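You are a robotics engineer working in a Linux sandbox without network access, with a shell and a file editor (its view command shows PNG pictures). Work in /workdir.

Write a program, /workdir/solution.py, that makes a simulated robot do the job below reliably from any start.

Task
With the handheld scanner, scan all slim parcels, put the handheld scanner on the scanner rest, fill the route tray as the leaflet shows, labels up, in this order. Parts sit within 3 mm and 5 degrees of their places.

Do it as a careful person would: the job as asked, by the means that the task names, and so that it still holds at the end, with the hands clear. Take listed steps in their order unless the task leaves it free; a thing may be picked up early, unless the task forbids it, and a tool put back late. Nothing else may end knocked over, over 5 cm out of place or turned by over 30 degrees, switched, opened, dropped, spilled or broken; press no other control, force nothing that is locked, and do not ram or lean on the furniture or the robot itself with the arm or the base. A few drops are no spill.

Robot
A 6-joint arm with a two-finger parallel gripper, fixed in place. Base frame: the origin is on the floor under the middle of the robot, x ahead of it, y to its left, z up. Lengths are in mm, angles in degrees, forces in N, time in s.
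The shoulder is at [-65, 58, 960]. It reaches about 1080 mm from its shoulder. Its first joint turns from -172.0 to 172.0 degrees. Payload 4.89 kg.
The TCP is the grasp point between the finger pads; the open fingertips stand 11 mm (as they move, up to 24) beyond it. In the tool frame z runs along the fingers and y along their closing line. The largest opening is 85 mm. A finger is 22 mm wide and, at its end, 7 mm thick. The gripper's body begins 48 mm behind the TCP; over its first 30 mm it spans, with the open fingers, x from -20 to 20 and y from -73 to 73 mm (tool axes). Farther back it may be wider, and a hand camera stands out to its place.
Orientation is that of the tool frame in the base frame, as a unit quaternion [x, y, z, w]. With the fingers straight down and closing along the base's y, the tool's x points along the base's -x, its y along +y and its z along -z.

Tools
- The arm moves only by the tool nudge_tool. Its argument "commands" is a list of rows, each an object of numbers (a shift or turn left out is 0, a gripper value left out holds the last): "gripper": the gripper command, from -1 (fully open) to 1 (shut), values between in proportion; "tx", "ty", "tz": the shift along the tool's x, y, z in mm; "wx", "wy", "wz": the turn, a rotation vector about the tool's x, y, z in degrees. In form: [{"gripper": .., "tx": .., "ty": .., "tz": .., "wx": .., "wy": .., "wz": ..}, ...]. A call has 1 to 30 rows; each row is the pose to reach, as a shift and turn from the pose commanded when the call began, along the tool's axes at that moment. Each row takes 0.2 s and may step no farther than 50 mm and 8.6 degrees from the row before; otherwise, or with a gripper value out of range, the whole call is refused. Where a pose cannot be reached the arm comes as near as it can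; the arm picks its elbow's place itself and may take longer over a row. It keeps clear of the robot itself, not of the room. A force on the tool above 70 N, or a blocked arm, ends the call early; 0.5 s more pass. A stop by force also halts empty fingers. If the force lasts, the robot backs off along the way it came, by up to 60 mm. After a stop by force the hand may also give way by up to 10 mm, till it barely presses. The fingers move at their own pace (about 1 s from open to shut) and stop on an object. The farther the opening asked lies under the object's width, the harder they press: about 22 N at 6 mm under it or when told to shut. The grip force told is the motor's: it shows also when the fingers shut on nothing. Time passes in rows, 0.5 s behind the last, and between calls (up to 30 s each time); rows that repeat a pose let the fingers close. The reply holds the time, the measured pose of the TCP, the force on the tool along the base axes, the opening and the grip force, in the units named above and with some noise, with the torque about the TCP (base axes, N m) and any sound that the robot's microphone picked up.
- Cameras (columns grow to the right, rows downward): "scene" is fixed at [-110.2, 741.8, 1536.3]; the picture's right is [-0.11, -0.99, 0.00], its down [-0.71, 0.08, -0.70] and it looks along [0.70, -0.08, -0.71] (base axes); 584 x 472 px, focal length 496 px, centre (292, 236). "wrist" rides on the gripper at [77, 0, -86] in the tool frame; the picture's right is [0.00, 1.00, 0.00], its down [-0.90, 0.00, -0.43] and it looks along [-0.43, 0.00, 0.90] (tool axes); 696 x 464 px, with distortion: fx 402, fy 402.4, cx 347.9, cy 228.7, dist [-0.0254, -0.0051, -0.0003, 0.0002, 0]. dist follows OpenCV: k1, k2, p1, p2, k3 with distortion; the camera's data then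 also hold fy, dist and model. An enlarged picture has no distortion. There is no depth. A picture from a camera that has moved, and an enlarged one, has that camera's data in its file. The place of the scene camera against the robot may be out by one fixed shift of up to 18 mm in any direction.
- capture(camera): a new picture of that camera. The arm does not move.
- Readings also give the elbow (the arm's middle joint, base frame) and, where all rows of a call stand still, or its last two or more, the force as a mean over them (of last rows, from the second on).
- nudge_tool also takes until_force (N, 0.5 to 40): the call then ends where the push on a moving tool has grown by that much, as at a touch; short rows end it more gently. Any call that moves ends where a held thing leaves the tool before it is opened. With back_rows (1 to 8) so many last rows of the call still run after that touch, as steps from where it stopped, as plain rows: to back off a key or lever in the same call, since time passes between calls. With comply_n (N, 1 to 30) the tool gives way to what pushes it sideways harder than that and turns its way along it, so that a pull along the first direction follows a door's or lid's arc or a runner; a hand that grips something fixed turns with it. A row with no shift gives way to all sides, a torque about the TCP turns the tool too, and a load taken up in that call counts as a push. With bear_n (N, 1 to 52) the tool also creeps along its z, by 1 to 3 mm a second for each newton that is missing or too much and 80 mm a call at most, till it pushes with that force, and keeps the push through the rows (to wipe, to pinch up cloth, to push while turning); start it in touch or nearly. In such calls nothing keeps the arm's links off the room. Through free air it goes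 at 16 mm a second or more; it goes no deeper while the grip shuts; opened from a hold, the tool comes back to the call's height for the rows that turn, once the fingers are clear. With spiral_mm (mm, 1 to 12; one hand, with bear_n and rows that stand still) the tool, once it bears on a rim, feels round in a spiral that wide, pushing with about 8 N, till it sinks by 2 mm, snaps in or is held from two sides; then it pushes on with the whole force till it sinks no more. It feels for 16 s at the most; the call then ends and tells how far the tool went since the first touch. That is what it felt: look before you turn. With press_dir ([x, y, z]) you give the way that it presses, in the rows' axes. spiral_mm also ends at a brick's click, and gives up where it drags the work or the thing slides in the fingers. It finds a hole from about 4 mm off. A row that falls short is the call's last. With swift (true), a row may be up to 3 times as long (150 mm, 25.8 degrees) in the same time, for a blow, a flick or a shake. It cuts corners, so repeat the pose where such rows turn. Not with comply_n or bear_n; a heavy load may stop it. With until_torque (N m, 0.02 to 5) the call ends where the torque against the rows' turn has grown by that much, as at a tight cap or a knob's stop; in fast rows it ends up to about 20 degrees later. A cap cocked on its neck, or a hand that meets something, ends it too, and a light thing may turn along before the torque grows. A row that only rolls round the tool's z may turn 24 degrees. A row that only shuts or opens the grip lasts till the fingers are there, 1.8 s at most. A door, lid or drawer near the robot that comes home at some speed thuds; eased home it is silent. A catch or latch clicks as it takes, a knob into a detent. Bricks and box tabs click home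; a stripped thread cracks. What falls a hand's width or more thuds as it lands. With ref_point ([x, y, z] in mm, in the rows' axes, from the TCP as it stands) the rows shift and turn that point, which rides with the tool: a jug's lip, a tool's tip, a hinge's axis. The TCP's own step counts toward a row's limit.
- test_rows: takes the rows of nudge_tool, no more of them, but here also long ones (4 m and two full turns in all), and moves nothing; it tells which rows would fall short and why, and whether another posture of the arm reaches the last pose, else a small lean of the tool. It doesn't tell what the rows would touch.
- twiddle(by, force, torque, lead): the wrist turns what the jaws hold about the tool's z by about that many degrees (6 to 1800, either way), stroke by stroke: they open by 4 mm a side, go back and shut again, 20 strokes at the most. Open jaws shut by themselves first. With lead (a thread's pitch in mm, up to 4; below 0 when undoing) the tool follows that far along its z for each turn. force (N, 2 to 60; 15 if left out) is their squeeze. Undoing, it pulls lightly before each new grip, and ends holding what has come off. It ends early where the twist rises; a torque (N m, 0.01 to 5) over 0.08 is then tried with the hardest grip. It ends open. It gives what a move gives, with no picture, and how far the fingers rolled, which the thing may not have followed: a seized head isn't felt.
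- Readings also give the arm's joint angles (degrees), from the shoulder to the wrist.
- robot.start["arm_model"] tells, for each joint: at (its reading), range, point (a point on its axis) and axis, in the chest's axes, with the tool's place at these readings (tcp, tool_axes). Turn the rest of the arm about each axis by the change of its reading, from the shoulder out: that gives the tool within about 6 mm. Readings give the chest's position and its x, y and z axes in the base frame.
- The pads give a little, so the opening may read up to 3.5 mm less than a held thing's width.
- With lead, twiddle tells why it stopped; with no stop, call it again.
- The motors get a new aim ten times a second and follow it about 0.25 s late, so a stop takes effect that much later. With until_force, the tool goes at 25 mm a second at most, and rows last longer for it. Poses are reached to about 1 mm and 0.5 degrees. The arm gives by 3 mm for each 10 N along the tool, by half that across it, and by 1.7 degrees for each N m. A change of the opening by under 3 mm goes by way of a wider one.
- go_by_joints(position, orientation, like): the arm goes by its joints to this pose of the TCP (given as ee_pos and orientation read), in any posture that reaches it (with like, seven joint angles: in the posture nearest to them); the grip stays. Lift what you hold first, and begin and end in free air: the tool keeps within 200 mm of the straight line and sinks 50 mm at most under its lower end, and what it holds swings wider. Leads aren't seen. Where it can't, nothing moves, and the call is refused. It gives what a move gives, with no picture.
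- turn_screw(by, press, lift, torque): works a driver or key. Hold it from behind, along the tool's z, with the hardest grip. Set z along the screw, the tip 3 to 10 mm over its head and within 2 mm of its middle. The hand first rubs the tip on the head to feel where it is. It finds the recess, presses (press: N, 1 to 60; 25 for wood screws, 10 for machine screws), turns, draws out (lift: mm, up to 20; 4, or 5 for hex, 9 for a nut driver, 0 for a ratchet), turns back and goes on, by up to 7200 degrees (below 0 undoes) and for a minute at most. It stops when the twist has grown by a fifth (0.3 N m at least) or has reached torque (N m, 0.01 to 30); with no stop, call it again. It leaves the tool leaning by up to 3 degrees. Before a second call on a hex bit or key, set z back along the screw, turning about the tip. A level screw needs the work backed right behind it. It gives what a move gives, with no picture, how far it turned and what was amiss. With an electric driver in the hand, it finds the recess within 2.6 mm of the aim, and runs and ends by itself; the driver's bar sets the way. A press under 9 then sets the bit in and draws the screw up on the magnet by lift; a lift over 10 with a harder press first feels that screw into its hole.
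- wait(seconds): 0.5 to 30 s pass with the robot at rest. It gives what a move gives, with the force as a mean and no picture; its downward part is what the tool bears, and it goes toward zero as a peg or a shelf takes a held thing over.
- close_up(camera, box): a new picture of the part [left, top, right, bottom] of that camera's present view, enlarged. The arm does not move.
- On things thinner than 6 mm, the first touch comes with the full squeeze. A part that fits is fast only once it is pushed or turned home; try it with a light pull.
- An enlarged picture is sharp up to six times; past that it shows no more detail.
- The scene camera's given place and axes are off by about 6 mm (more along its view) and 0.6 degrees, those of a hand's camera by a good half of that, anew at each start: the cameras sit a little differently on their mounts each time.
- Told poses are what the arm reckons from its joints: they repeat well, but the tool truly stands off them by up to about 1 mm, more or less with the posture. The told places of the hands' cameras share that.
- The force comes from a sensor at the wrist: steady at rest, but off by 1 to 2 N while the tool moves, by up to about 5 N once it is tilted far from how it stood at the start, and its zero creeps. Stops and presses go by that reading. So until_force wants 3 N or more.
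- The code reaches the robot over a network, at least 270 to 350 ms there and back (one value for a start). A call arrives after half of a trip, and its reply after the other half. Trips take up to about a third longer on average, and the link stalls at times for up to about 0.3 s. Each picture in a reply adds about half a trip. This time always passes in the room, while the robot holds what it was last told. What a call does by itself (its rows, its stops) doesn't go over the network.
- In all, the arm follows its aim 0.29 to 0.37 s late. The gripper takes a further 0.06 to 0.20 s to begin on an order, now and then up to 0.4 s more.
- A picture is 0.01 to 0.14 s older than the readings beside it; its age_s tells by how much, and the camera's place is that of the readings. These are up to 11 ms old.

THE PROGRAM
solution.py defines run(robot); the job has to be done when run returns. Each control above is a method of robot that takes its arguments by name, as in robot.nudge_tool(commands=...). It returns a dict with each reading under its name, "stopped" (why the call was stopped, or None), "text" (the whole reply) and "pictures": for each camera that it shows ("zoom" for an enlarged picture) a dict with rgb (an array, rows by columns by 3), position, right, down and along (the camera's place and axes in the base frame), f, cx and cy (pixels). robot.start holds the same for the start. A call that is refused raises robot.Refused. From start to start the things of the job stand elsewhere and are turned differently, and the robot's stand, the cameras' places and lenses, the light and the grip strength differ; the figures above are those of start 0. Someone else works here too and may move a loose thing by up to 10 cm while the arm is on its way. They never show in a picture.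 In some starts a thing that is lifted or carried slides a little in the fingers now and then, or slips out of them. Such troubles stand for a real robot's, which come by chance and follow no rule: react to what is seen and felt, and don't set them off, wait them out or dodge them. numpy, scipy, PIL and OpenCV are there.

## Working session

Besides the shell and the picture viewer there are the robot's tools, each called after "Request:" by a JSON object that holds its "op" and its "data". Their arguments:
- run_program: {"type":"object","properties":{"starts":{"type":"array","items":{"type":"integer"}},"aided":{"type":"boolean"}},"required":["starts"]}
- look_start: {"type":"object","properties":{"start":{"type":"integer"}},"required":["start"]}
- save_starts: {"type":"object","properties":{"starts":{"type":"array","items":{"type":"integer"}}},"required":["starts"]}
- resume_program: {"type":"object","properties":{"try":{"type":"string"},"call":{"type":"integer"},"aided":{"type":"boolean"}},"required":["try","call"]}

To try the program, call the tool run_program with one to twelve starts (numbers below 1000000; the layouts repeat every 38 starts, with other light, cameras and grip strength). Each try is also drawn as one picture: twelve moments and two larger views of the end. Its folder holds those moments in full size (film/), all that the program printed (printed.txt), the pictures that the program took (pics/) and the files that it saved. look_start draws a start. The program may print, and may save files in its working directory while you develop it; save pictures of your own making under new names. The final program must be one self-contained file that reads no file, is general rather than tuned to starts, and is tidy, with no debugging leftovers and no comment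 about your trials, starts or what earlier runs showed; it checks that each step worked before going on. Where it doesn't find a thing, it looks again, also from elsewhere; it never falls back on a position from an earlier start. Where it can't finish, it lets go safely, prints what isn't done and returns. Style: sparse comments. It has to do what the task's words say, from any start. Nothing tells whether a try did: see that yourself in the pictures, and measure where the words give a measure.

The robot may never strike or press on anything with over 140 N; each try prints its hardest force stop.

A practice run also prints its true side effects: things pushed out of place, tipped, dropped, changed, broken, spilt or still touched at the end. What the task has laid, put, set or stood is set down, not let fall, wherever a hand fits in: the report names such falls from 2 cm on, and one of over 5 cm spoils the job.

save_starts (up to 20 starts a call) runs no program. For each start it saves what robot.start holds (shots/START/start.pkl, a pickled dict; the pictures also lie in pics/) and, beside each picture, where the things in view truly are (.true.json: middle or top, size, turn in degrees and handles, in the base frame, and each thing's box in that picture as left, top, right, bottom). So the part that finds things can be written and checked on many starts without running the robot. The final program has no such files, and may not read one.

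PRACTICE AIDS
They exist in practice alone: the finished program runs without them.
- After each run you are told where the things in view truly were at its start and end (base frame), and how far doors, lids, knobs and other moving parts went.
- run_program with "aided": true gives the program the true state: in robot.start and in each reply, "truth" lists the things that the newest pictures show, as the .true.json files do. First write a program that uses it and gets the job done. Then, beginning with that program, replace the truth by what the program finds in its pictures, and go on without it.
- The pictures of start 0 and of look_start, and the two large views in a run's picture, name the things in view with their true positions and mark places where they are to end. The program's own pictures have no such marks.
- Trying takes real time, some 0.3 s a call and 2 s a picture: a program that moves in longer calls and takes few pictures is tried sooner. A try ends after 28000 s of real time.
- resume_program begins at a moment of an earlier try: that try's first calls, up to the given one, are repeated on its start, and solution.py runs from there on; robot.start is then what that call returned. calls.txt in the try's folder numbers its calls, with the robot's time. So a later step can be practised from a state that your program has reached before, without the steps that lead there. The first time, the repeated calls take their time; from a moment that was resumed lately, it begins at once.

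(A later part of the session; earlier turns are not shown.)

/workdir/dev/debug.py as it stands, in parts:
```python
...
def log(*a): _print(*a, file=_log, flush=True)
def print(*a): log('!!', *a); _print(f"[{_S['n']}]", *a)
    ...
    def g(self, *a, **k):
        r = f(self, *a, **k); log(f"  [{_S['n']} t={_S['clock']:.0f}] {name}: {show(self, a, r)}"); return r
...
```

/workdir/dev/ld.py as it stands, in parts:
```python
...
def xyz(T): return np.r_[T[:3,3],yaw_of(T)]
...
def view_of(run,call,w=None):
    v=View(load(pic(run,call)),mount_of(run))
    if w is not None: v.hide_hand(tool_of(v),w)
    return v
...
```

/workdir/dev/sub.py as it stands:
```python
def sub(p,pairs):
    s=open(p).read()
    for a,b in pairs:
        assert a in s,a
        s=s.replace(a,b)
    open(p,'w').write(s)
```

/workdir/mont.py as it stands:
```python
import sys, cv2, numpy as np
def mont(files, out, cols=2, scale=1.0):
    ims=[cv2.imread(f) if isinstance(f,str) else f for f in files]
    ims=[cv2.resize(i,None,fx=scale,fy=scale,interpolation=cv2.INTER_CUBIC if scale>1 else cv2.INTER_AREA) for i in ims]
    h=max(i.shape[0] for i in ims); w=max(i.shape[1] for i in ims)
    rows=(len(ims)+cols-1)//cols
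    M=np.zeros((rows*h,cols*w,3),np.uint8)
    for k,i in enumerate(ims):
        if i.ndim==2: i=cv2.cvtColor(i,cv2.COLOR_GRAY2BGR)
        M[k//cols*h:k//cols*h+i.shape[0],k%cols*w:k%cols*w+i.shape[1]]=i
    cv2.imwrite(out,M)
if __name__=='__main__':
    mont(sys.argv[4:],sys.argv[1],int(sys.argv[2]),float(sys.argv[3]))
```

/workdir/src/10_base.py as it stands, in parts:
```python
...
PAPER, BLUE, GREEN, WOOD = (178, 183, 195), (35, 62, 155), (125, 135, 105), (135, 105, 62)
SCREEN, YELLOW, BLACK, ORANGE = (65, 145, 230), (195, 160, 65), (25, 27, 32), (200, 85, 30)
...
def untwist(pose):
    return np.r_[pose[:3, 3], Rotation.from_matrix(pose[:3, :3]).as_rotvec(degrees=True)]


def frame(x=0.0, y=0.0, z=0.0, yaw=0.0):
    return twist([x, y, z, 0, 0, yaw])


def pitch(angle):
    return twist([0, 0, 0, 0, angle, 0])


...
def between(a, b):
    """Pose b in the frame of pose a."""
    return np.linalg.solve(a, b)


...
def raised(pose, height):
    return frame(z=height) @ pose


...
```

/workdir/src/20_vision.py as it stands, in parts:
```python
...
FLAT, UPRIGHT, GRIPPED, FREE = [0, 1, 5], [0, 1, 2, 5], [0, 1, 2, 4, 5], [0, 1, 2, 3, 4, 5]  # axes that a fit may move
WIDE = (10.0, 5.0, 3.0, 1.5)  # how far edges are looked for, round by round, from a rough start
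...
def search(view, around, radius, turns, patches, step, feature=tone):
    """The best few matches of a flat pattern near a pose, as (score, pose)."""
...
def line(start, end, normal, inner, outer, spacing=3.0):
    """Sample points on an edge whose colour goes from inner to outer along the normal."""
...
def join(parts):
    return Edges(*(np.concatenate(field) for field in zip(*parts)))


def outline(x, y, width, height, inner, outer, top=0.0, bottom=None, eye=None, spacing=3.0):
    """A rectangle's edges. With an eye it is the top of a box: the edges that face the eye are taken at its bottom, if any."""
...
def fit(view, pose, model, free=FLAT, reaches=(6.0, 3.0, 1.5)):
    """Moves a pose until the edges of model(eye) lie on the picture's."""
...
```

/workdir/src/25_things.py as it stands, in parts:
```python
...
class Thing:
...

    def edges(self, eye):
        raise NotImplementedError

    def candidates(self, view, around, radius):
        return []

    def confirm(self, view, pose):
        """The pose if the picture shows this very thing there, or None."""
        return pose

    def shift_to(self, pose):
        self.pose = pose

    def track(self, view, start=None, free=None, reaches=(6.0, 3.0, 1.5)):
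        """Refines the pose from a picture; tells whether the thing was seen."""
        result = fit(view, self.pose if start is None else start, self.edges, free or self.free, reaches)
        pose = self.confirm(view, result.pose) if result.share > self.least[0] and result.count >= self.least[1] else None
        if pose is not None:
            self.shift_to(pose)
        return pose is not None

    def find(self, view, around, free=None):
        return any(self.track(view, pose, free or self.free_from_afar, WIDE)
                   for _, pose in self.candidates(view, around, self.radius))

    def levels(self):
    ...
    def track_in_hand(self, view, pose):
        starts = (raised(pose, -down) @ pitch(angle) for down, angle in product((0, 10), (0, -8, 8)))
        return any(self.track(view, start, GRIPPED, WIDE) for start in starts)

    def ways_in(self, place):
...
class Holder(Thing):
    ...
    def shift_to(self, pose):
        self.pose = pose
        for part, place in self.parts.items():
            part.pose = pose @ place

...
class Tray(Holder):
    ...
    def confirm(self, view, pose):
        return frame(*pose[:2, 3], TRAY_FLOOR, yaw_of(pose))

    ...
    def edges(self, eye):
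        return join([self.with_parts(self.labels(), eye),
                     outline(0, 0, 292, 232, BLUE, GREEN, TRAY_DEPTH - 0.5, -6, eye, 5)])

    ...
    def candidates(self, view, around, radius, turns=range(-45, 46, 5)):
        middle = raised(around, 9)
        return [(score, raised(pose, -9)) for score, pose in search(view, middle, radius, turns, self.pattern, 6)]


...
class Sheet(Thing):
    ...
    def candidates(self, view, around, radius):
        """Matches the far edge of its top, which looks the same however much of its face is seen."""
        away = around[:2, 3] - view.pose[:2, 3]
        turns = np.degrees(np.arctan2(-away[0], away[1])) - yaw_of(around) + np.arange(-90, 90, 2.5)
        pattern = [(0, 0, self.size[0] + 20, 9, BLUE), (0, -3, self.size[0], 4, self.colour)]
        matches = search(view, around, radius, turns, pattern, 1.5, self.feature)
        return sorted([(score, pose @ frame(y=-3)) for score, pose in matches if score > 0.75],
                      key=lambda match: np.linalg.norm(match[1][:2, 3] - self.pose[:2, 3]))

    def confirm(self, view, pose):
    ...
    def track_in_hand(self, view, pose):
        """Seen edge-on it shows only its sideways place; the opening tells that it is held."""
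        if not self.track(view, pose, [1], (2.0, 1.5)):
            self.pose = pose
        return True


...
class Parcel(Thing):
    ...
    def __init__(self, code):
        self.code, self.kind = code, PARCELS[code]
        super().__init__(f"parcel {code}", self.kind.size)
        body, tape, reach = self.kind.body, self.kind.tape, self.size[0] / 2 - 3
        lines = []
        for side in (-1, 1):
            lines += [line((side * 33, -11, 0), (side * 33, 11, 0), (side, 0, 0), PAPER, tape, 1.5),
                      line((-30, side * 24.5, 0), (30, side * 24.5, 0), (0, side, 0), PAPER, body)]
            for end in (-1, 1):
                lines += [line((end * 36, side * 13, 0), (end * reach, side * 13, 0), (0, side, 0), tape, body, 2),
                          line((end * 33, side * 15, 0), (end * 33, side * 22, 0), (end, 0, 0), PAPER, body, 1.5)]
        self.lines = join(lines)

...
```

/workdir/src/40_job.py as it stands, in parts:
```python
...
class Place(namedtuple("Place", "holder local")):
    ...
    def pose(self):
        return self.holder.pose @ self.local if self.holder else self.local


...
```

```bash
cd /workdir && python3 - <<'E'
exec(open('dev/sub.py').read())
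sub('src/25_things.py',[("""        lines = []
        for side in (-1, 1):
            lines += [line((side * 33, -11, 0), (side * 33, 11, 0), (side, 0, 0), PAPER, tape, 1.5),
                      line((-30, side * 24.5, 0), (30, side * 24.5, 0), (0, side, 0), PAPER, body)]
""","""        flank, beyond = (24.5, body) if min(body) < 120 else (self.size[1] / 2, BLACK)  # on white the label's sides hardly show
        lines = []
        for side in (-1, 1):
            lines += [line((side * 33, -11, 0), (side * 33, 11, 0), (side, 0, 0), PAPER, tape, 1.5),
                      line((-30, side * flank, 0), (30, side * flank, 0), (0, side, 0), PAPER, beyond)]
""")])
E
cat > dev/inhand.py <<'E'
exec(open('/workdir/dev/ld.py').read())
import re
for D in sorted(glob.glob('/workdir/runs/02[46]_*')):
    r=D.split('/')[-1]; w=None; last=None
    for l in open(D+'/log.txt'):
        m=re.search(r'shut w=([\d.]+)',l)
        if m: w=float(m[1])
        m=re.search(r'\[(\d+)\] track parcel (\S+) (ok|FAIL) d=\[(.*?)\] share=(\S+) n=(\d+) at \[(.*?)\]',l)
        if not m: continue
        c=int(m[1]); at=[float(x) for x in m[7].split()]
        if m[2] not in sys.argv[1:] : continue
        held=at[2]>850
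        p=Parcel(m[2]); v=view_of(r,c,w if held else p.size[1]+14)
        if np.linalg.norm(v.pose[:3,3]-at[:3])>260: continue
        f=fit(v,frame(*at),p.edges,GRIPPED if held else UPRIGHT); g=fit(v,f.pose,p.edges,FREE)
        print(r,c,m[2],'held' if held else 'rest',w if held else '','old',m[5],'new %.2f'%f.share,f.count,'z %.1f'%f.pose[2,3],'| free %.2f'%g.share,g.count,untwist(between(frame(*xyz(f.pose)),g.pose)))
E
python3 dev/inhand.py K-22
```

```text
024_start3 338 K-22 rest  old 0.68 new 0.97 122 z 806.4 | free 1.00 124 [-0.03  0.01 -0.81 -2.01 -1.75 -0.08]
024_start3 343 K-22 rest  old 0.71 new 0.84 111 z 806.2 | free 0.89 115 [ 0.09 -0.08 -1.01  0.23 -1.66  0.03]
024_start3 346 K-22 held 52.0 old 0.83 new 0.70 83 z 877.5 | free 0.71 84 [ 0.    0.   -0.01  0.2  -0.79  0.01]
024_start3 348 K-22 held 52.0 old 0.85 new 0.86 92 z 879.2 | free 0.88 93 [-0.    0.01 -0.   -0.47 -0.55 -0.01]
024_start3 356 K-22 rest  old 0.68 new 1.00 124 z 808.3 | free 1.00 124 [-0.02  0.03 -0.64 -1.   -1.5  -0.06]
024_start4 336 K-22 rest  old 0.68 new 0.99 123 z 806.4 | free 1.00 124 [ 0.04 -0.03 -1.2  -0.59 -2.19 -0.02]
024_start4 341 K-22 rest  old 0.80 new 0.71 101 z 806.8 | free 0.88 114 [ 0.13 -0.1  -1.37  0.44 -2.14  0.11]
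024_start4 344 K-22 held 52.2 old 0.87 new 0.75 86 z 877.1 | free 0.77 87 [ 0.   -0.   -0.01  0.2  -0.5   0.01]
024_start4 346 K-22 held 52.2 old 0.88 new 0.91 95 z 879.5 | free 0.91 95 [-0.    0.01  0.   -0.31 -0.23 -0.01]
024_start4 354 K-22 rest  old 0.68 new 1.00 124 z 808.1 | free 1.00 124 [ 0.01 -0.06 -1.18  0.03 -2.35  0.05]
024_start5 334 K-22 rest  old 0.59 new 0.81 109 z 806.0 | free 0.86 113 [ 0.14 -0.09 -0.95 -0.32 -1.53 -0.03]
024_start5 341 K-22 rest  old 0.61 new 0.71 101 z 806.4 | free 0.86 113 [ 0.51 -0.21 -1.42 -0.25 -1.46 -0.17]
024_start5 346 K-22 rest  old 0.63 new 0.50 73 z 804.6 | free 0.50 84 [-0.23 -0.11 -0.77 -0.73  2.11 -0.31]
024_start5 349 K-22 held 52.1 old 0.65 new 0.59 62 z 877.8 | free 0.57 61 [-0.    0.    0.07 -0.91 -0.51 -0.04]
024_start5 351 K-22 held 52.1 old 0.69 new 0.67 72 z 877.2 | free 0.65 69 [-0.09  0.01  0.23 -1.11 -0.74 -0.05]
024_start5 359 K-22 rest  old 0.63 new 0.95 120 z 807.4 | free 0.95 118 [-0.04 -0.01 -0.45 -0.4  -1.15 -0.01]
026_start0 533 K-22 rest  old 0.56 new 0.97 122 z 807.4 | free 1.00 124 [ 0.08  0.09  0.37 -5.36  0.26  0.01]
026_start0 538 K-22 rest  old 0.73 new 0.76 103 z 807.2 | free 0.89 116 [ 0.15  0.08 -0.75 -3.48  0.45  0.03]
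026_start0 541 K-22 held 52.8 old 0.85 new 0.83 92 z 879.3 | free 0.83 92 [ 0.    0.   -0.    0.01  0.73  0.  ]
026_start0 544 K-22 held 52.8 old 0.92 new 0.83 90 z 879.5 | free 0.83 92 [-0.06  0.26  0.28 -3.94 -0.39 -0.23]
026_start0 552 K-22 rest  old 0.50 new 1.00 124 z 808.9 | free 1.00 124 [ 0.02  0.13 -0.25 -4.17 -0.31 -0.04]
026_start1 389 K-22 rest  old 0.38 new 0.80 105 z 805.6 | free 0.88 111 [ 0.48 -0.06 -1.25 -0.31 -1.25 -0.05]
026_start1 396 K-22 rest  old 0.38 new 0.80 103 z 805.7 | free 0.88 109 [ 0.48 -0.06 -1.13 -0.17 -1.44 -0.03]
026_start1 403 K-22 rest  old 0.38 new 0.78 101 z 805.6 | free 0.88 109 [ 0.48 -0.06 -1.11 -0.34 -1.41 -0.  ]
026_start1 412 K-22 rest  old 0.38 new 0.81 104 z 805.6 | free 0.88 109 [ 0.45 -0.07 -1.08 -0.12 -1.28 -0.04]
026_start1 419 K-22 rest  old 0.38 new 0.86 107 z 805.4 | free 0.86 108 [ 0.36 -0.04 -0.82 -0.35 -1.15 -0.03]
026_start1 426 K-22 rest  old 0.38 new 0.82 106 z 805.5 | free 0.88 109 [ 0.48 -0.07 -1.18 -0.12 -1.33 -0.02]
026_start1 435 K-22 rest  old 0.38 new 0.84 107 z 805.4 | free 0.88 109 [ 0.42 -0.07 -0.89 -0.06 -1.42 -0.01]
026_start1 442 K-22 rest  old 0.39 new 0.84 105 z 805.8 | free 0.86 107 [ 0.5  -0.08 -1.09 -0.1  -1.55 -0.01]
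026_start1 449 K-22 rest  old 0.38 new 0.80 102 z 805.6 | free 0.86 108 [ 0.48 -0.08 -1.15 -0.16 -1.32 -0.02]
026_start1 458 K-22 rest  old 0.38 new 0.80 102 z 805.7 | free 0.86 108 [ 0.5  -0.07 -1.14 -0.23 -1.48 -0.03]
026_start1 465 K-22 rest  old 0.38 new 0.79 102 z 805.6 | free 0.88 109 [ 0.5  -0.08 -1.23 -0.1  -1.32 -0.01]
026_start1 472 K-22 rest  old 0.38 new 0.82 105 z 805.8 | free 0.86 108 [ 0.48 -0.08 -1.17 -0.21 -1.36 -0.03]
026_start1 481 K-22 rest  old 0.38 new 0.76 100 z 805.7 | free 0.86 108 [ 0.54 -0.09 -1.25  0.06 -1.61  0.01]
026_start1 488 K-22 rest  old 0.38 new 0.84 106 z 805.5 | free 0.88 109 [ 0.46 -0.08 -1.09  0.   -1.36  0.01]
026_start1 495 K-22 rest  old 0.38 new 0.80 103 z 805.4 | free 0.88 109 [ 0.49 -0.08 -1.26 -0.14 -1.27  0.  ]
026_start1 504 K-22 rest  old 0.38 new 0.80 103 z 805.6 | free 0.88 109 [ 0.53 -0.08 -1.17 -0.06 -1.58  0.02]
026_start1 511 K-22 rest  old 0.38 new 0.84 105 z 805.4 | free 0.86 108 [ 0.42 -0.06 -0.97 -0.33 -1.27 -0.03]
026_start1 518 K-22 rest  old 0.38 new 0.82 105 z 805.8 | free 0.88 109 [ 0.44 -0.05 -1.05 -0.44 -1.26 -0.01]
026_start1 527 K-22 rest  old 0.38 new 0.81 104 z 805.5 | free 0.86 108 [ 0.47 -0.09 -1.18 -0.07 -1.27 -0.03]
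026_start1 534 K-22 rest  old 0.38 new 0.80 102 z 805.6 | free 0.86 107 [ 0.42 -0.08 -0.95  0.11 -1.31 -0.02]
026_start1 541 K-22 rest  old 0.39 new 0.85 107 z 805.4 | free 0.89 110 [ 0.39 -0.05 -0.95 -0.32 -1.15 -0.02]
026_start1 550 K-22 rest  old 0.38 new 0.76 100 z 806.0 | free 0.88 109 [ 0.51 -0.07 -1.26 -0.42 -1.39 -0.02]
026_start1 557 K-22 rest  old 0.38 new 0.82 105 z 805.5 | free 0.86 108 [ 0.43 -0.06 -0.96 -0.18 -1.42 -0.02]
026_start1 564 K-22 rest  old 0.38 new 0.81 105 z 805.9 | free 0.88 109 [ 0.55 -0.09 -1.36  0.04 -1.43  0.02]
026_start10 360 K-22 rest  old 0.51 new 0.95 120 z 806.6 | free 1.00 124 [-0.01  0.1   0.19 -5.29 -0.06 -0.02]
026_start10 365 K-22 rest  old 0.66 new 0.73 96 z 806.6 | free 0.93 109 [ 0.02 -0.   -0.4  -3.9   0.16 -0.05]
026_start10 368 K-22 held 52.8 old 0.93 new 0.83 83 z 877.7 | free 0.83 83 [ 0.   -0.    0.   -0.04 -1.45 -0.  ]
026_start10 371 K-22 held 52.8 old 0.84 new 0.83 84 z 880.5 | free 0.87 85 [-0.1   0.15  0.09 -4.15 -0.39 -0.02]
026_start10 380 K-22 rest  old 0.50 new 1.00 124 z 808.1 | free 1.00 124 [-0.01 -0.05  0.1   1.26  0.01  0.01]
026_start12 381 K-22 rest  old 0.50 new 1.00 124 z 806.3 | free 1.00 124 [-0.06  0.04  0.08 -3.28 -0.45 -0.06]
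026_start12 386 K-22 rest  old 0.80 new 0.69 93 z 806.4 | free 0.80 102 [-0.03  0.11 -0.23 -4.48  0.24  0.21]
026_start12 389 K-22 held 53.6 old 0.68 new 0.78 83 z 877.6 | free 0.78 83 [-0.    0.    0.01 -0.27 -0.4  -0.  ]
026_start12 392 K-22 held 53.6 old 0.68 new 0.68 72 z 880.8 | free 0.82 85 [ 0.09  0.33  0.59 -8.81  0.37  0.21]
026_start12 401 K-22 rest  old 0.44 new 0.94 119 z 808.0 | free 0.94 119 [-0.12 -0.03 -0.56 -0.52 -2.01 -0.02]
026_start12 404 K-22 rest  old 0.40 new 0.90 116 z 807.6 | free 0.89 115 [ 0.4  -0.01 -0.99  0.03 -1.14  0.05]
026_start12 411 K-22 rest  old 0.42 new 0.90 116 z 807.3 | free 0.91 117 [ 0.28 -0.03 -0.69  0.2  -1.04  0.02]
026_start12 416 K-22 rest  old 0.49 new 0.50 77 z 806.6 | free 0.62 78 [-0.46  0.14 -2.07  0.31  4.79  0.2 ]
026_start12 419 K-22 held 52.8 old 0.52 new 0.61 61 z 876.1 | free 0.61 62 [ 0.02 -0.03 -0.1  -0.27  5.31 -0.05]
026_start12 421 K-22 held 52.8 old 0.50 new 0.60 62 z 872.6 | free 0.61 67 [ 0.51  0.05 -0.17  2.05  3.95 -0.04]
026_start12 423 K-22 held 52.8 old 0.51 new 0.60 66 z 878.5 | free 0.51 68 [ 0.75 -0.04 -0.61  2.58  1.9  -0.13]
026_start12 430 K-22 rest  old 0.59 new 0.79 107 z 807.6 | free 0.80 108 [ 0.61 -0.12 -1.    0.07 -0.81 -0.1 ]
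026_start12 433 K-22 rest  old 0.35 new 0.84 110 z 807.6 | free 0.84 111 [ 0.38 -0.   -0.85  0.04 -1.16  0.03]
026_start12 440 K-22 rest  old 0.35 new 0.85 112 z 808.0 | free 0.85 112 [ 0.41 -0.03 -1.08  0.09 -1.18  0.04]
026_start12 447 K-22 rest  old 0.36 new 0.85 112 z 807.5 | free 0.85 112 [ 0.28 -0.01 -0.71  0.02 -0.96  0.06]
026_start12 458 K-22 rest  old 0.35 new 0.85 112 z 807.8 | free 0.85 112 [ 0.38 -0.01 -0.98  0.11 -1.11  0.06]
026_start12 465 K-22 rest  old 0.36 new 0.85 112 z 807.7 | free 0.85 112 [ 0.35  0.02 -0.87 -0.16 -1.18  0.06]
026_start12 472 K-22 rest  old 0.36 new 0.85 112 z 807.7 | free 0.85 112 [ 0.35 -0.02 -0.9  -0.   -1.18  0.05]
026_start12 483 K-22 rest  old 0.35 new 0.86 113 z 807.6 | free 0.85 112 [ 0.32 -0.02 -0.85  0.18 -1.05  0.05]
026_start12 490 K-22 rest  old 0.35 new 0.85 112 z 807.8 | free 0.85 112 [ 0.35 -0.03 -0.93  0.16 -1.03  0.01]
026_start12 497 K-22 rest  old 0.35 new 0.85 112 z 807.6 | free 0.85 112 [ 0.29 -0.01 -0.71 -0.05 -1.03  0.05]
026_start12 508 K-22 rest  old 0.35 new 0.85 112 z 807.5 | free 0.85 112 [ 0.3  -0.01 -0.73 -0.12 -1.03  0.03]
026_start12 515 K-22 rest  old 0.34 new 0.84 111 z 807.7 | free 0.84 111 [ 0.32 -0.   -0.77  0.04 -0.98  0.06]
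026_start12 522 K-22 rest  old 0.38 new 0.85 112 z 807.7 | free 0.85 112 [ 0.34 -0.02 -0.9   0.18 -1.1   0.07]
026_start12 533 K-22 rest  old 0.35 new 0.85 112 z 807.7 | free 0.85 112 [ 0.33 -0.02 -0.82  0.06 -1.09  0.05]
026_start12 540 K-22 rest  old 0.36 new 0.85 112 z 808.0 | free 0.85 112 [ 0.41 -0.03 -1.08  0.01 -1.17  0.05]
026_start12 547 K-22 rest  old 0.35 new 0.86 113 z 807.7 | free 0.85 112 [ 0.3  -0.   -0.76  0.1  -1.02  0.04]
026_start12 558 K-22 rest  old 0.35 new 0.85 112 z 807.6 | free 0.84 111 [ 0.32 -0.01 -0.84  0.16 -1.12  0.07]
026_start12 565 K-22 rest  old 0.34 new 0.84 111 z 807.7 | free 0.84 111 [ 0.39 -0.03 -0.99  0.23 -1.08  0.08]
026_start12 572 K-22 rest  old 0.35 new 0.85 112 z 807.4 | free 0.85 112 [ 0.27 -0.02 -0.6   0.1  -1.08  0.06]
026_start15 353 K-22 rest  old 0.49 new 0.79 107 z 806.3 | free 0.95 121 [-0.14  0.08 -0.03 -5.22 -0.73 -0.05]
026_start15 358 K-22 rest  old 0.54 new 0.64 93 z 806.4 | free 0.80 105 [-0.14 -0.03 -0.22 -0.24 -1.   -0.08]
026_start15 361 K-22 held 52.8 old 0.78 new 0.71 84 z 877.5 | free 0.71 84 [ 0.01  0.01  0.01 -0.44 -1.1   0.  ]
026_start15 365 K-22 held 52.8 old 0.68 new 0.79 82 z 879.7 | free 0.96 97 [ 0.04  0.26  0.31 -4.16  0.59  0.21]
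026_start15 374 K-22 rest  old 0.50 new 1.00 124 z 808.0 | free 1.00 124 [-0.1  -0.07 -0.27  2.62 -1.05  0.01]
026_start2 402 K-22 rest  old 0.42 new 0.91 117 z 806.4 | free 0.93 118 [ 0.5  -0.12 -1.39 -0.13 -1.48  0.04]
026_start2 406 K-22 rest  old 0.64 new 0.50 72 z 804.7 | free 0.50 83 [-0.28 -0.19 -1.18 -0.73  2.91 -0.44]
026_start2 409 K-22 held 52.1 old 0.56 new 0.58 63 z 878.0 | free 0.55 61 [ 0.03 -0.01  0.05 -1.06 -0.53 -0.05]
026_start2 412 K-22 held 52.1 old 0.60 new 0.69 68 z 878.5 | free 0.63 65 [-0.02 -0.    0.13 -1.01  0.22 -0.06]
026_start2 420 K-22 rest  old 0.42 new 0.94 119 z 807.6 | free 0.93 118 [ 0.12 -0.04 -0.62 -0.09 -1.13  0.04]
```

```bash
cd /workdir && grep "choose: parcel" runs/026_*/log.txt runs/024_*/log.txt | sed 's/\/log.txt.*choose://; s/runs.//; s/place.*//' | uniq | grep -v "z \[ 0.  0. -1.\]" | cut -c1-130; python3 dev/inhand.py K-37 K-14 M-41 M-18 M-05 | grep held | cut -c1-130
```

```text
026_start0 parcel K-22 grip [23.9  -1.19  9.26] z [-0.57  0.06 -0.82] x -0.8 
026_start0 parcel M-41 grip [-4.27  0.   -1.61] z [ 0.21 -0.   -0.98] x 1.0 
026_start0 parcel M-18 grip [8.44 0.   5.43] z [-0.41  0.   -0.91] x -0.9 
026_start10 parcel K-22 grip [11.9  -1.19  9.26] z [-0.57  0.06 -0.82] x -0.8 
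026_start10 parcel M-18 grip [-0.   -1.45  2.7 ] z [ 0.    0.07 -1.  ] x -1.0 
026_start12 parcel K-22 grip [ 8.44 -2.64  9.24] z [-0.41  0.13 -0.9 ] x -0.9 
026_start12 parcel K-22 grip [-0.    1.45  6.7 ] z [ 0.   -0.07 -1.  ] x -1.0 
026_start15 parcel K-22 grip [20.44 -1.32  9.38] z [-0.41  0.06 -0.91] x -0.9 
026_start15 parcel M-18 grip [4.31 0.   4.58] z [-0.21  0.   -0.98] x -1.0 
024_start3 parcel K-22 grip [16.31  0.    4.58] z [-0.21  0.   -0.98] x -1.0 
024_start4 parcel K-22 grip [16.31  0.    4.58] z [-0.21  0.   -0.98] x -1.0 
024_start3 324 K-37 held 53.2 old 1.00 new 1.00 94 z 888.2 | free 1.00 95 [ 0.   -0.02 -0.01  0.37  0.03 -0.  ]
024_start3 327 K-37 held 53.2 old 0.76 new 0.73 70 z 889.9 | free 0.74 71 [-0.   -0.02 -0.03  0.37 -0.07  0.  ]
024_start3 365 K-14 held 54.0 old 0.83 new 0.81 76 z 884.4 | free 0.81 76 [ 0.   -0.01 -0.    0.1  -0.3   0.  ]
024_start3 367 K-14 held 54.0 old 0.83 new 0.82 76 z 886.2 | free 0.82 76 [ 0.01 -0.03 -0.04  0.41  0.04 -0.01]
024_start3 386 M-41 held 52.8 old 1.00 new 1.00 91 z 886.0 | free 1.00 91 [ 0.   -0.   -0.    0.08 -0.13  0.  ]
024_start3 389 M-41 held 52.8 old 0.88 new 0.75 80 z 887.3 | free 0.75 80 [-0.   -0.02 -0.06  0.47  0.13  0.  ]
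024_start3 408 M-18 held 52.0 old 0.96 new 0.91 90 z 882.3 | free 0.91 90 [ 0.   -0.   -0.    0.05 -0.18  0.  ]
024_start3 410 M-18 held 52.0 old 0.88 new 0.75 83 z 883.8 | free 0.75 83 [-0.    0.01  0.01 -0.29  0.15 -0.  ]
024_start3 430 M-05 held 54.0 old 0.75 new 0.67 78 z 879.8 | free 0.67 78 [ 0.   -0.   -0.    0.09 -0.34  0.  ]
024_start3 433 M-05 held 54.0 old 0.87 new 0.83 90 z 881.4 | free 0.83 90 [-0.   -0.    0.   -0.    0.05 -0.  ]
024_start4 322 K-37 held 52.9 old 1.00 new 1.00 94 z 888.0 | free 1.00 94 [ 0.    0.    0.   -0.07 -0.13 -0.  ]
024_start4 325 K-37 held 52.9 old 0.76 new 0.76 72 z 890.7 | free 0.76 72 [ 0.    0.03  0.01 -0.35 -0.21  0.01]
024_start4 365 K-14 held 54.0 old 0.82 new 0.77 79 z 884.4 | free 0.77 79 [ 0.    0.01  0.   -0.11 -0.16  0.  ]
024_start4 367 K-14 held 54.0 old 0.83 new 0.78 79 z 885.8 | free 0.77 79 [ 0.    0.03  0.01 -0.49 -0.22  0.01]
024_start4 387 M-41 held 52.9 old 1.00 new 1.00 91 z 886.1 | free 1.00 91 [-0.    0.    0.   -0.01  0.    0.  ]
024_start4 390 M-41 held 52.9 old 0.90 new 0.80 82 z 888.3 | free 0.80 82 [-0.    0.01  0.   -0.09  0.07 -0.  ]
024_start4 409 M-18 held 52.2 old 0.97 new 0.93 97 z 881.3 | free 0.93 97 [ 0.    0.   -0.   -0.03 -0.2  -0.  ]
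024_start4 411 M-18 held 52.2 old 0.93 new 0.84 92 z 883.4 | free 0.84 93 [ 0.    0.01  0.01 -0.25  0.16 -0.  ]
024_start4 431 M-05 held 54.0 old 0.78 new 0.67 81 z 880.1 | free 0.67 81 [-0.    0.    0.   -0.07 -0.61 -0.  ]
024_start4 434 M-05 held 54.0 old 0.88 new 0.83 92 z 883.0 | free 0.83 92 [ 0.   -0.01 -0.    0.21 -0.21  0.01]
024_start5 321 K-37 held 52.8 old 1.00 new 1.00 91 z 888.5 | free 1.00 91 [-0.01 -0.02  0.01  0.34  0.17  0.  ]
024_start5 324 K-37 held 52.8 old 0.74 new 0.68 67 z 890.3 | free 0.68 67 [-0.   -0.    0.    0.04 -0.14  0.  ]
024_start5 369 K-14 held 53.9 old 0.78 new 0.77 72 z 884.2 | free 0.77 72 [ 0.01  0.01 -0.01 -0.19 -0.36 -0.  ]
024_start5 371 K-14 held 53.9 old 0.78 new 0.77 72 z 886.1 | free 0.77 72 [ 0.01  0.02 -0.01 -0.28 -0.12 -0.  ]
024_start5 389 M-41 held 53.2 old 1.00 new 1.00 90 z 886.4 | free 1.00 90 [ 0.    0.   -0.   -0.02  0.06 -0.  ]
024_start5 392 M-41 held 53.2 old 0.87 new 0.73 78 z 887.0 | free 0.68 76 [ 0.    0.01 -0.02 -0.22 -0.28 -0.  ]
024_start5 411 M-18 held 52.1 old 0.97 new 0.93 103 z 875.4 | free 0.93 103 [ 0.    0.   -0.   -0.04 -0.48 -0.  ]
024_start5 413 M-18 held 52.1 old 0.92 new 0.80 97 z 883.6 | free 0.80 97 [ 0.    0.01 -0.   -0.15 -0.23 -0.  ]
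024_start5 433 M-05 held 53.9 old 0.68 new 0.66 70 z 880.5 | free 0.66 70 [ 0.    0.01 -0.   -0.24 -0.44 -0.  ]
024_start5 436 M-05 held 53.9 old 0.81 new 0.78 83 z 881.1 | free 0.78 83 [ 0.01  0.01 -0.   -0.2   0.08 -0.01]
026_start0 518 K-37 held 52.8 old 1.00 new 1.00 86 z 888.2 | free 1.00 86 [-0.    0.    0.   -0.04 -0.32 -0.  ]
026_start0 522 K-37 held 52.8 old 0.68 new 0.68 66 z 889.4 | free 0.68 66 [ 0.   -0.   -0.    0.04 -0.24  0.  ]
026_start0 563 K-14 held 54.0 old 0.70 new 0.70 69 z 883.8 | free 0.70 69 [ 0.    0.01 -0.   -0.24 -0.27  0.  ]
026_start0 566 K-14 held 54.0 old 0.70 new 0.70 69 z 885.7 | free 0.70 69 [ 0.    0.02  0.   -0.29  0.11  0.  ]
026_start0 585 M-41 held 53.2 old 0.91 new 0.91 81 z 886.4 | free 0.91 81 [-0.   -0.   -0.    0.   -0.01  0.  ]
026_start0 589 M-41 held 53.2 old 1.00 new 1.00 85 z 886.7 | free 1.00 85 [ 0.   -0.01  0.    0.12  0.12 -0.  ]
026_start0 607 M-18 held 52.0 old 1.00 new 1.00 93 z 882.9 | free 1.00 93 [-0.   -0.01 -0.01  0.25  0.43 -0.  ]
026_start0 610 M-18 held 52.0 old 1.00 new 1.00 94 z 884.3 | free 1.00 93 [-0.   -0.03 -0.02  0.52  0.07 -0.  ]
026_start0 628 M-05 held 54.0 old 0.68 new 0.68 69 z 880.1 | free 0.68 69 [-0.01  0.07 -0.05 -0.76 -0.35  0.03]
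026_start0 632 M-05 held 54.0 old 0.70 new 0.70 71 z 882.4 | free 0.71 71 [ 0.01  0.04 -0.03 -0.5  -0.01  0.02]
026_start1 374 K-37 held 52.8 old 1.00 new 1.00 96 z 887.7 | free 1.00 96 [ 0.   -0.   -0.    0.01 -0.23  0.  ]
026_start1 378 K-37 held 52.8 old 0.73 new 0.73 72 z 890.2 | free 0.73 72 [-0.    0.01  0.01 -0.09  0.09  0.  ]
026_start10 345 K-37 held 52.8 old 1.00 new 1.00 95 z 887.8 | free 1.00 95 [ 0.   -0.   -0.    0.04 -0.21 -0.  ]
026_start10 349 K-37 held 52.8 old 0.68 new 0.68 67 z 889.9 | free 0.68 67 [-0.    0.    0.   -0.01 -0.06 -0.  ]
026_start10 389 K-14 held 54.0 old 0.73 new 0.73 71 z 883.9 | free 0.73 71 [ 0.01  0.01 -0.01 -0.16 -0.21  0.  ]
026_start10 392 K-14 held 54.0 old 0.73 new 0.73 71 z 886.4 | free 0.73 71 [ 0.    0.   -0.   -0.02 -0.25  0.  ]
026_start10 412 M-41 held 52.8 old 1.00 new 1.00 91 z 886.9 | free 1.00 91 [-0.   -0.    0.    0.06 -0.06  0.  ]
026_start10 416 M-41 held 52.8 old 0.68 new 0.68 77 z 888.5 | free 0.68 77 [-0.   -0.01  0.01  0.18 -0.16  0.  ]
026_start10 435 M-18 held 52.8 old 0.57 new 0.91 98 z 882.6 | free 0.91 98 [ 0.    0.01  0.   -0.09 -0.09 -0.  ]
026_start10 438 M-18 held 52.8 old 0.64 new 0.66 88 z 884.6 | free 0.82 94 [ 0.07  0.2   0.39 -3.82 -0.32  0.06]
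026_start10 458 M-05 held 54.0 old 0.70 new 0.71 82 z 879.8 | free 0.70 81 [ 0.01  0.01 -0.01 -0.15 -0.3  -0.  ]
026_start10 462 M-05 held 54.0 old 0.70 new 0.71 72 z 881.8 | free 0.70 71 [ 0.02  0.03  0.   -0.44 -0.06  0.  ]
026_start12 369 K-37 held 52.8 old 0.68 new 0.68 66 z 887.5 | free 0.68 66 [ 0.    0.   -0.   -0.02 -0.16 -0.  ]
026_start12 372 K-37 held 52.8 old 0.68 new 0.68 66 z 889.6 | free 0.68 66 [ 0.   -0.   -0.    0.06 -0.15  0.  ]
026_start15 338 K-37 held 52.8 old 1.00 new 1.00 81 z 887.9 | free 1.00 81 [-0.    0.    0.   -0.01 -0.1  -0.  ]
026_start15 342 K-37 held 52.8 old 0.70 new 0.70 68 z 890.0 | free 0.70 68 [-0.   -0.02 -0.01  0.27 -0.29 -0.  ]
026_start15 386 K-14 held 54.0 old 0.77 new 0.77 72 z 884.3 | free 0.77 72 [-0.    0.01  0.   -0.13 -0.43 -0.  ]
026_start15 389 K-14 held 54.0 old 0.80 new 0.80 73 z 886.4 | free 0.80 73 [ 0.01  0.03  0.02 -0.38 -0.17  0.  ]
026_start15 407 M-41 held 52.8 old 1.00 new 1.00 80 z 885.8 | free 1.00 80 [ 0.    0.   -0.   -0.01  0.04 -0.  ]
026_start15 411 M-41 held 52.8 old 0.70 new 0.70 67 z 888.4 | free 0.70 67 [-0.   -0.    0.    0.05 -0.19  0.  ]
026_start15 430 M-18 held 52.0 old 0.89 new 0.89 83 z 882.7 | free 0.89 83 [ 0.    0.01  0.01 -0.12 -0.27 -0.  ]
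026_start15 433 M-18 held 52.0 old 0.98 new 0.98 87 z 885.1 | free 0.98 87 [ 0.   -0.   -0.    0.05 -0.23  0.  ]
026_start15 451 M-05 held 54.0 old 0.70 new 0.70 69 z 880.2 | free 0.70 69 [ 0.   -0.   -0.    0.01 -0.52 -0.  ]
026_start15 455 M-05 held 54.0 old 0.84 new 0.84 80 z 882.0 | free 0.84 80 [ 0.    0.01  0.01 -0.17  0.12 -0.  ]
026_start2 387 K-37 held 53.2 old 1.00 new 1.00 99 z 888.1 | free 1.00 99 [ 0.    0.   -0.   -0.04 -0.1  -0.  ]
026_start2 391 K-37 held 53.2 old 0.68 new 0.68 68 z 889.7 | free 0.68 68 [-0.   -0.    0.    0.03 -0.06  0.  ]
026_start2 431 K-14 held 54.0 old 0.68 new 0.69 75 z 883.5 | free 0.69 75 [ 0.01  0.01 -0.01 -0.24 -0.3   0.  ]
026_start2 434 K-14 held 54.0 old 0.68 new 0.69 73 z 886.4 | free 0.69 73 [ 0.01  0.02 -0.   -0.28 -0.15  0.  ]
026_start2 452 M-41 held 53.2 old 1.00 new 1.00 98 z 886.1 | free 1.00 98 [-0.   -0.    0.    0.03 -0.05  0.  ]
026_start2 456 M-41 held 53.2 old 0.68 new 0.68 84 z 887.7 | free 0.68 84 [ 0.    0.   -0.01 -0.09  0.19 -0.  ]
026_start2 475 M-18 held 52.1 old 0.84 new 0.84 95 z 882.6 | free 0.84 95 [ 0.02  0.02 -0.   -0.38 -0.48 -0.  ]
026_start2 478 M-18 held 52.1 old 0.68 new 0.68 88 z 883.9 | free 0.68 88 [ 0.    0.   -0.   -0.08 -0.07 -0.  ]
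026_start2 509 M-05 held 54.0 old 0.67 new 0.67 76 z 880.1 | free 0.67 76 [ 0.01  0.01 -0.02 -0.29 -0.4  -0.  ]
026_start2 512 M-05 held 54.0 old 0.68 new 0.68 78 z 883.1 | free 0.68 78 [ 0.02  0.01 -0.01 -0.27 -0.24  0.  ]
```

```bash
cd /workdir
python3 - <<'E'
exec(open('dev/sub.py').read())
sub('src/25_things.py',[
("""    def track(self, view, start=None, free=None, reaches=(6.0, 3.0, 1.5)):
        \"\"\"Refines the pose from a picture; tells whether the thing was seen.\"\"\"
        result = fit(view, self.pose if start is None else start, self.edges, free or self.free, reaches)
        pose = self.confirm(view, result.pose) if result.share > self.least[0] and result.count >= self.least[1] else None
        if pose is not None:
            self.shift_to(pose)
        return pose is not None

    def find(self, view, around, free=None):
        return any(self.track(view, pose, free or self.free_from_afar, WIDE)
                   for _, pose in self.candidates(view, around, self.radius))
""","""    def track(self, view, starts=None, free=None, reaches=(6.0, 3.0, 1.5)):
        \"\"\"Takes the pose from the best fit to a picture; tells whether the thing was seen.\"\"\"
        starts = [self.pose] if starts is None else starts
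        fits = [fit(view, start, self.edges, free or self.free, reaches) for start in starts]
        for pose, share, count in sorted(fits, key=lambda result: -result.count):
            pose = self.confirm(view, pose) if share > self.least[0] and count >= self.least[1] else None
            if pose is not None:
                self.shift_to(pose)
                return True
        return False

    def find(self, view, arounds, free=None):
        starts = [pose for around in arounds for _, pose in self.candidates(view, around, self.radius)]
        return self.track(view, starts, free or self.free_from_afar, WIDE)
"""),
("""        starts = (raised(pose, -down) @ pitch(angle) for down, angle in product((0, 10), (0, -8, 8)))
        return any(self.track(view, start, GRIPPED, WIDE) for start in starts)
""","""        slid = [raised(pose, -down) @ pitch(angle) for down, angle in product((0, 5, 10), (0, -6, 6, -12, 12))]
        return self.track(view, slid, GRIPPED)
"""),
("self.track(view, pose, [1], (2.0, 1.5))","self.track(view, [pose], [1], (2.0, 1.5))"),
("""        return sorted([(score, pose @ frame(y=-3)) for score, pose in matches if score > 0.75],
                      key=lambda match: np.linalg.norm(match[1][:2, 3] - self.pose[:2, 3]))
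""","""        return [(score, pose @ frame(y=-3)) for score, pose in matches if score > 0.75]
"""),
("""        flank, beyond = (24.5, body) if min(body) < 120 else (self.size[1] / 2, BLACK)  # on white the label's sides hardly show
        lines = []
        for side in (-1, 1):
            lines += [line((side * 33, -11, 0), (side * 33, 11, 0), (side, 0, 0), PAPER, tape, 1.5),
                      line((-30, side * flank, 0), (30, side * flank, 0), (0, side, 0), PAPER, beyond)]
""","""        lines = []
        for side in (-1, 1):
            lines.append(line((side * 33, -11, 0), (side * 33, 11, 0), (side, 0, 0), PAPER, tape, 1.5))
"""),
("""    def edges(self, eye):
        return self.lines
""","""    def edges(self, eye):
        \"\"\"On a white box the label's sides hardly show, so the box's own outline stands in for them.\"\"\"
        if min(self.kind.body) > 120:
            return join([self.lines, outline(0, 0, *self.size[:2], PAPER, BLACK, eye=eye)])
        return join([self.lines] + [line((-30, side * 24.5, 0), (30, side * 24.5, 0), (0, side, 0), PAPER, self.kind.body)
                                    for side in (-1, 1)])
"""),
])
E
python3 dev/inhand.py K-22 | awk '!(($1=="026_start1" && $2>400)||($1=="026_start12" && $2>445))' | cut -c1-130
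```

```text
024_start3 338 K-22 rest  old 0.68 new 0.93 185 z 805.4 | free 0.84 177 [-0.04  0.13  0.24 -3.05 -0.28 -0.  ]
024_start3 343 K-22 rest  old 0.71 new 0.70 159 z 804.8 | free 0.70 159 [-0.02 -0.02 -0.1   0.14 -0.2   0.01]
024_start3 346 K-22 held 52.0 old 0.83 new 0.63 104 z 876.6 | free 0.69 118 [ 0.01  0.03 -0.22 -2.58 -1.05  0.02]
024_start3 348 K-22 held 52.0 old 0.85 new 0.70 136 z 878.2 | free 0.70 136 [ 0.    0.04  0.01 -0.58  0.15 -0.01]
024_start3 356 K-22 rest  old 0.68 new 1.00 190 z 807.5 | free 0.97 188 [ 0.02  0.1   0.29 -2.03 -0.11  0.  ]
024_start4 336 K-22 rest  old 0.68 new 0.86 180 z 805.1 | free 0.80 175 [-0.01  0.02 -0.27 -0.62 -0.41  0.  ]
024_start4 341 K-22 rest  old 0.80 new 0.70 162 z 805.3 | free 0.70 162 [-0.01 -0.08 -0.31  0.14 -0.35  0.07]
024_start4 344 K-22 held 52.2 old 0.87 new 0.61 113 z 875.2 | free 0.61 113 [-0.   -0.01  0.    0.16 -0.72  0.  ]
024_start4 346 K-22 held 52.2 old 0.88 new 0.69 134 z 878.1 | free 0.65 131 [ 0.01  0.02 -0.03 -0.26 -0.08 -0.01]
024_start4 354 K-22 rest  old 0.68 new 0.76 172 z 806.8 | free 0.76 172 [-0.01  0.01 -0.05 -0.35 -0.09  0.  ]
024_start5 334 K-22 rest  old 0.59 new 0.91 165 z 804.9 | free 0.92 161 [-0.28  0.04 -0.01 -0.54 -0.36  0.02]
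024_start5 341 K-22 rest  old 0.61 new 0.81 155 z 805.0 | free 0.85 156 [ 0.05  0.01 -0.22 -0.32 -0.28  0.01]
024_start5 346 K-22 rest  old 0.63 new 0.50 108 z 804.7 | free 0.52 110 [-0.02  0.03 -0.1  -0.36  0.23 -0.03]
024_start5 349 K-22 held 52.1 old 0.65 new 0.50 83 z 875.8 | free 0.50 82 [ 0.01  0.02 -0.02 -0.22 -0.08 -0.  ]
024_start5 351 K-22 held 52.1 old 0.69 new 0.63 105 z 876.3 | free 0.63 105 [ 0.    0.01 -0.   -0.1  -0.31 -0.  ]
024_start5 359 K-22 rest  old 0.63 new 0.97 169 z 807.0 | free 0.92 166 [ 0.08  0.09  0.02 -1.59 -0.19  0.02]
026_start0 533 K-22 rest  old 0.56 new 1.00 190 z 806.0 | free 0.89 182 [-0.03  0.11  0.88 -3.74  0.02 -0.02]
026_start0 538 K-22 rest  old 0.73 new 0.63 145 z 805.8 | free 0.64 149 [-0.    0.12  0.11 -2.57  0.36 -0.02]
026_start0 541 K-22 held 52.8 old 0.85 new 0.69 105 z 878.3 | free 0.59 125 [-0.08  0.17 -0.37 -6.74 -0.17  0.05]
026_start0 544 K-22 held 52.8 old 0.92 new 0.73 112 z 879.4 | free 0.81 132 [ 0.03  0.27 -0.46 -6.79 -1.24 -0.11]
026_start0 552 K-22 rest  old 0.50 new 1.00 190 z 808.2 | free 1.00 190 [-0.01  0.06  0.09 -1.23 -0.05 -0.01]
026_start1 389 K-22 rest  old 0.38 new 0.78 152 z 804.2 | free 0.83 155 [-0.02  0.06  0.08 -1.07 -0.14 -0.  ]
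026_start1 396 K-22 rest  old 0.38 new 0.68 146 z 804.4 | free 0.68 146 [ 0.06  0.01 -0.19 -0.21 -0.2  -0.  ]
026_start10 360 K-22 rest  old 0.51 new 1.00 190 z 805.5 | free 1.00 190 [ 0.03  0.09  0.26 -2.53  0.1  -0.01]
026_start10 365 K-22 rest  old 0.66 new 0.69 134 z 805.5 | free 0.66 134 [ 0.14  0.04 -0.28 -1.3   0.48  0.  ]
026_start10 368 K-22 held 52.8 old 0.93 new 0.68 108 z 877.6 | free 0.69 108 [ 0.01 -0.02 -0.02  0.88 -1.35  0.04]
026_start10 371 K-22 held 52.8 old 0.84 new 0.71 106 z 880.4 | free 0.78 118 [-0.33  0.08  0.23 -4.69 -1.6  -0.09]
026_start10 380 K-22 rest  old 0.50 new 1.00 190 z 807.5 | free 1.00 190 [ 0.01  0.02 -0.02 -0.39  0.05 -0.  ]
026_start12 381 K-22 rest  old 0.50 new 0.92 184 z 805.0 | free 0.93 185 [ 0.01  0.04  0.68 -2.64 -0.04 -0.  ]
026_start12 386 K-22 rest  old 0.80 new 0.67 126 z 805.8 | free 0.83 140 [-0.31  0.05 -0.23 -3.24 -0.25  0.05]
026_start12 389 K-22 held 53.6 old 0.68 new 0.77 115 z 877.0 | free 0.70 112 [-0.04  0.   -0.18 -1.28 -2.23 -0.03]
026_start12 392 K-22 held 53.6 old 0.68 new 0.64 95 z 881.4 | free 0.85 126 [-0.07  0.32 -0.54 -9.2  -0.68  0.11]
026_start12 401 K-22 rest  old 0.44 new 0.96 184 z 807.0 | free 0.96 183 [-0.03 -0.01 -0.06  0.2  -0.15  0.  ]
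026_start12 404 K-22 rest  old 0.40 new 0.76 153 z 806.4 | free 0.80 154 [-0.02 -0.01  0.06  0.19  0.05 -0.01]
026_start12 411 K-22 rest  old 0.42 new 0.81 157 z 806.2 | free 0.80 156 [-0.01 -0.01  0.04  0.16  0.05  0.  ]
026_start12 416 K-22 rest  old 0.49 new 0.60 120 z 806.5 | free 0.60 120 [-0.02  0.01  0.01 -0.08  0.08 -0.01]
026_start12 419 K-22 held 52.8 old 0.52 new 0.58 99 z 878.7 | free 0.58 98 [-0.   -0.01  0.01  0.07  0.07  0.  ]
026_start12 421 K-22 held 52.8 old 0.50 new 0.55 90 z 873.7 | free 0.53 81 [-0.04 -0.01 -0.15  1.65  2.09  0.07]
026_start12 423 K-22 held 52.8 old 0.51 new 0.39 74 z 877.4 | free 0.49 85 [ 0.5  -0.06 -0.62  2.09  0.98  0.04]
026_start12 430 K-22 rest  old 0.59 new 0.85 151 z 806.3 | free 0.75 143 [-0.    0.01  0.41  0.09 -0.61  0.03]
026_start12 433 K-22 rest  old 0.35 new 0.73 146 z 806.5 | free 0.73 146 [-0.02  0.    0.07  0.01  0.09 -0.  ]
026_start12 440 K-22 rest  old 0.35 new 0.76 149 z 806.7 | free 0.76 149 [-0.01 -0.    0.03  0.07  0.04 -0.  ]
026_start15 353 K-22 rest  old 0.49 new 0.99 189 z 805.2 | free 0.89 181 [-0.15  0.09  0.26 -3.58 -0.56 -0.  ]
026_start15 358 K-22 rest  old 0.54 new 0.69 132 z 805.5 | free 0.66 143 [-0.5   0.22 -0.11 -4.23  0.01  0.01]
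026_start15 361 K-22 held 52.8 old 0.78 new 0.67 117 z 877.2 | free 0.61 117 [ 0.18  0.38 -0.21 -8.27 -0.22 -0.05]
026_start15 365 K-22 held 52.8 old 0.68 new 0.71 120 z 878.8 | free 0.88 135 [ 0.03  0.38  0.99 -4.15 -0.12 -0.02]
026_start15 374 K-22 rest  old 0.50 new 0.91 183 z 807.2 | free 0.95 186 [ 0.02 -0.06  0.07  1.19  0.04 -0.  ]
026_start2 402 K-22 rest  old 0.42 new 0.83 159 z 805.1 | free 0.83 159 [ 0.05 -0.01 -0.21 -0.07 -0.25  0.01]
026_start2 406 K-22 rest  old 0.64 new 0.63 122 z 804.8 | free 0.63 121 [ 0.03  0.01 -0.04 -0.08 -0.1   0.01]
026_start2 409 K-22 held 52.1 old 0.56 new 0.61 93 z 876.4 | free 0.61 94 [ 0.01  0.02 -0.01 -0.17 -0.24  0.  ]
026_start2 412 K-22 held 52.1 old 0.60 new 0.59 103 z 877.3 | free 0.59 103 [ 0.01  0.02 -0.01 -0.19  0.61 -0.  ]
026_start2 420 K-22 rest  old 0.42 new 0.96 170 z 807.0 | free 0.96 168 [ 0.03  0.02 -0.06 -0.41 -0.04  0.  ]
```

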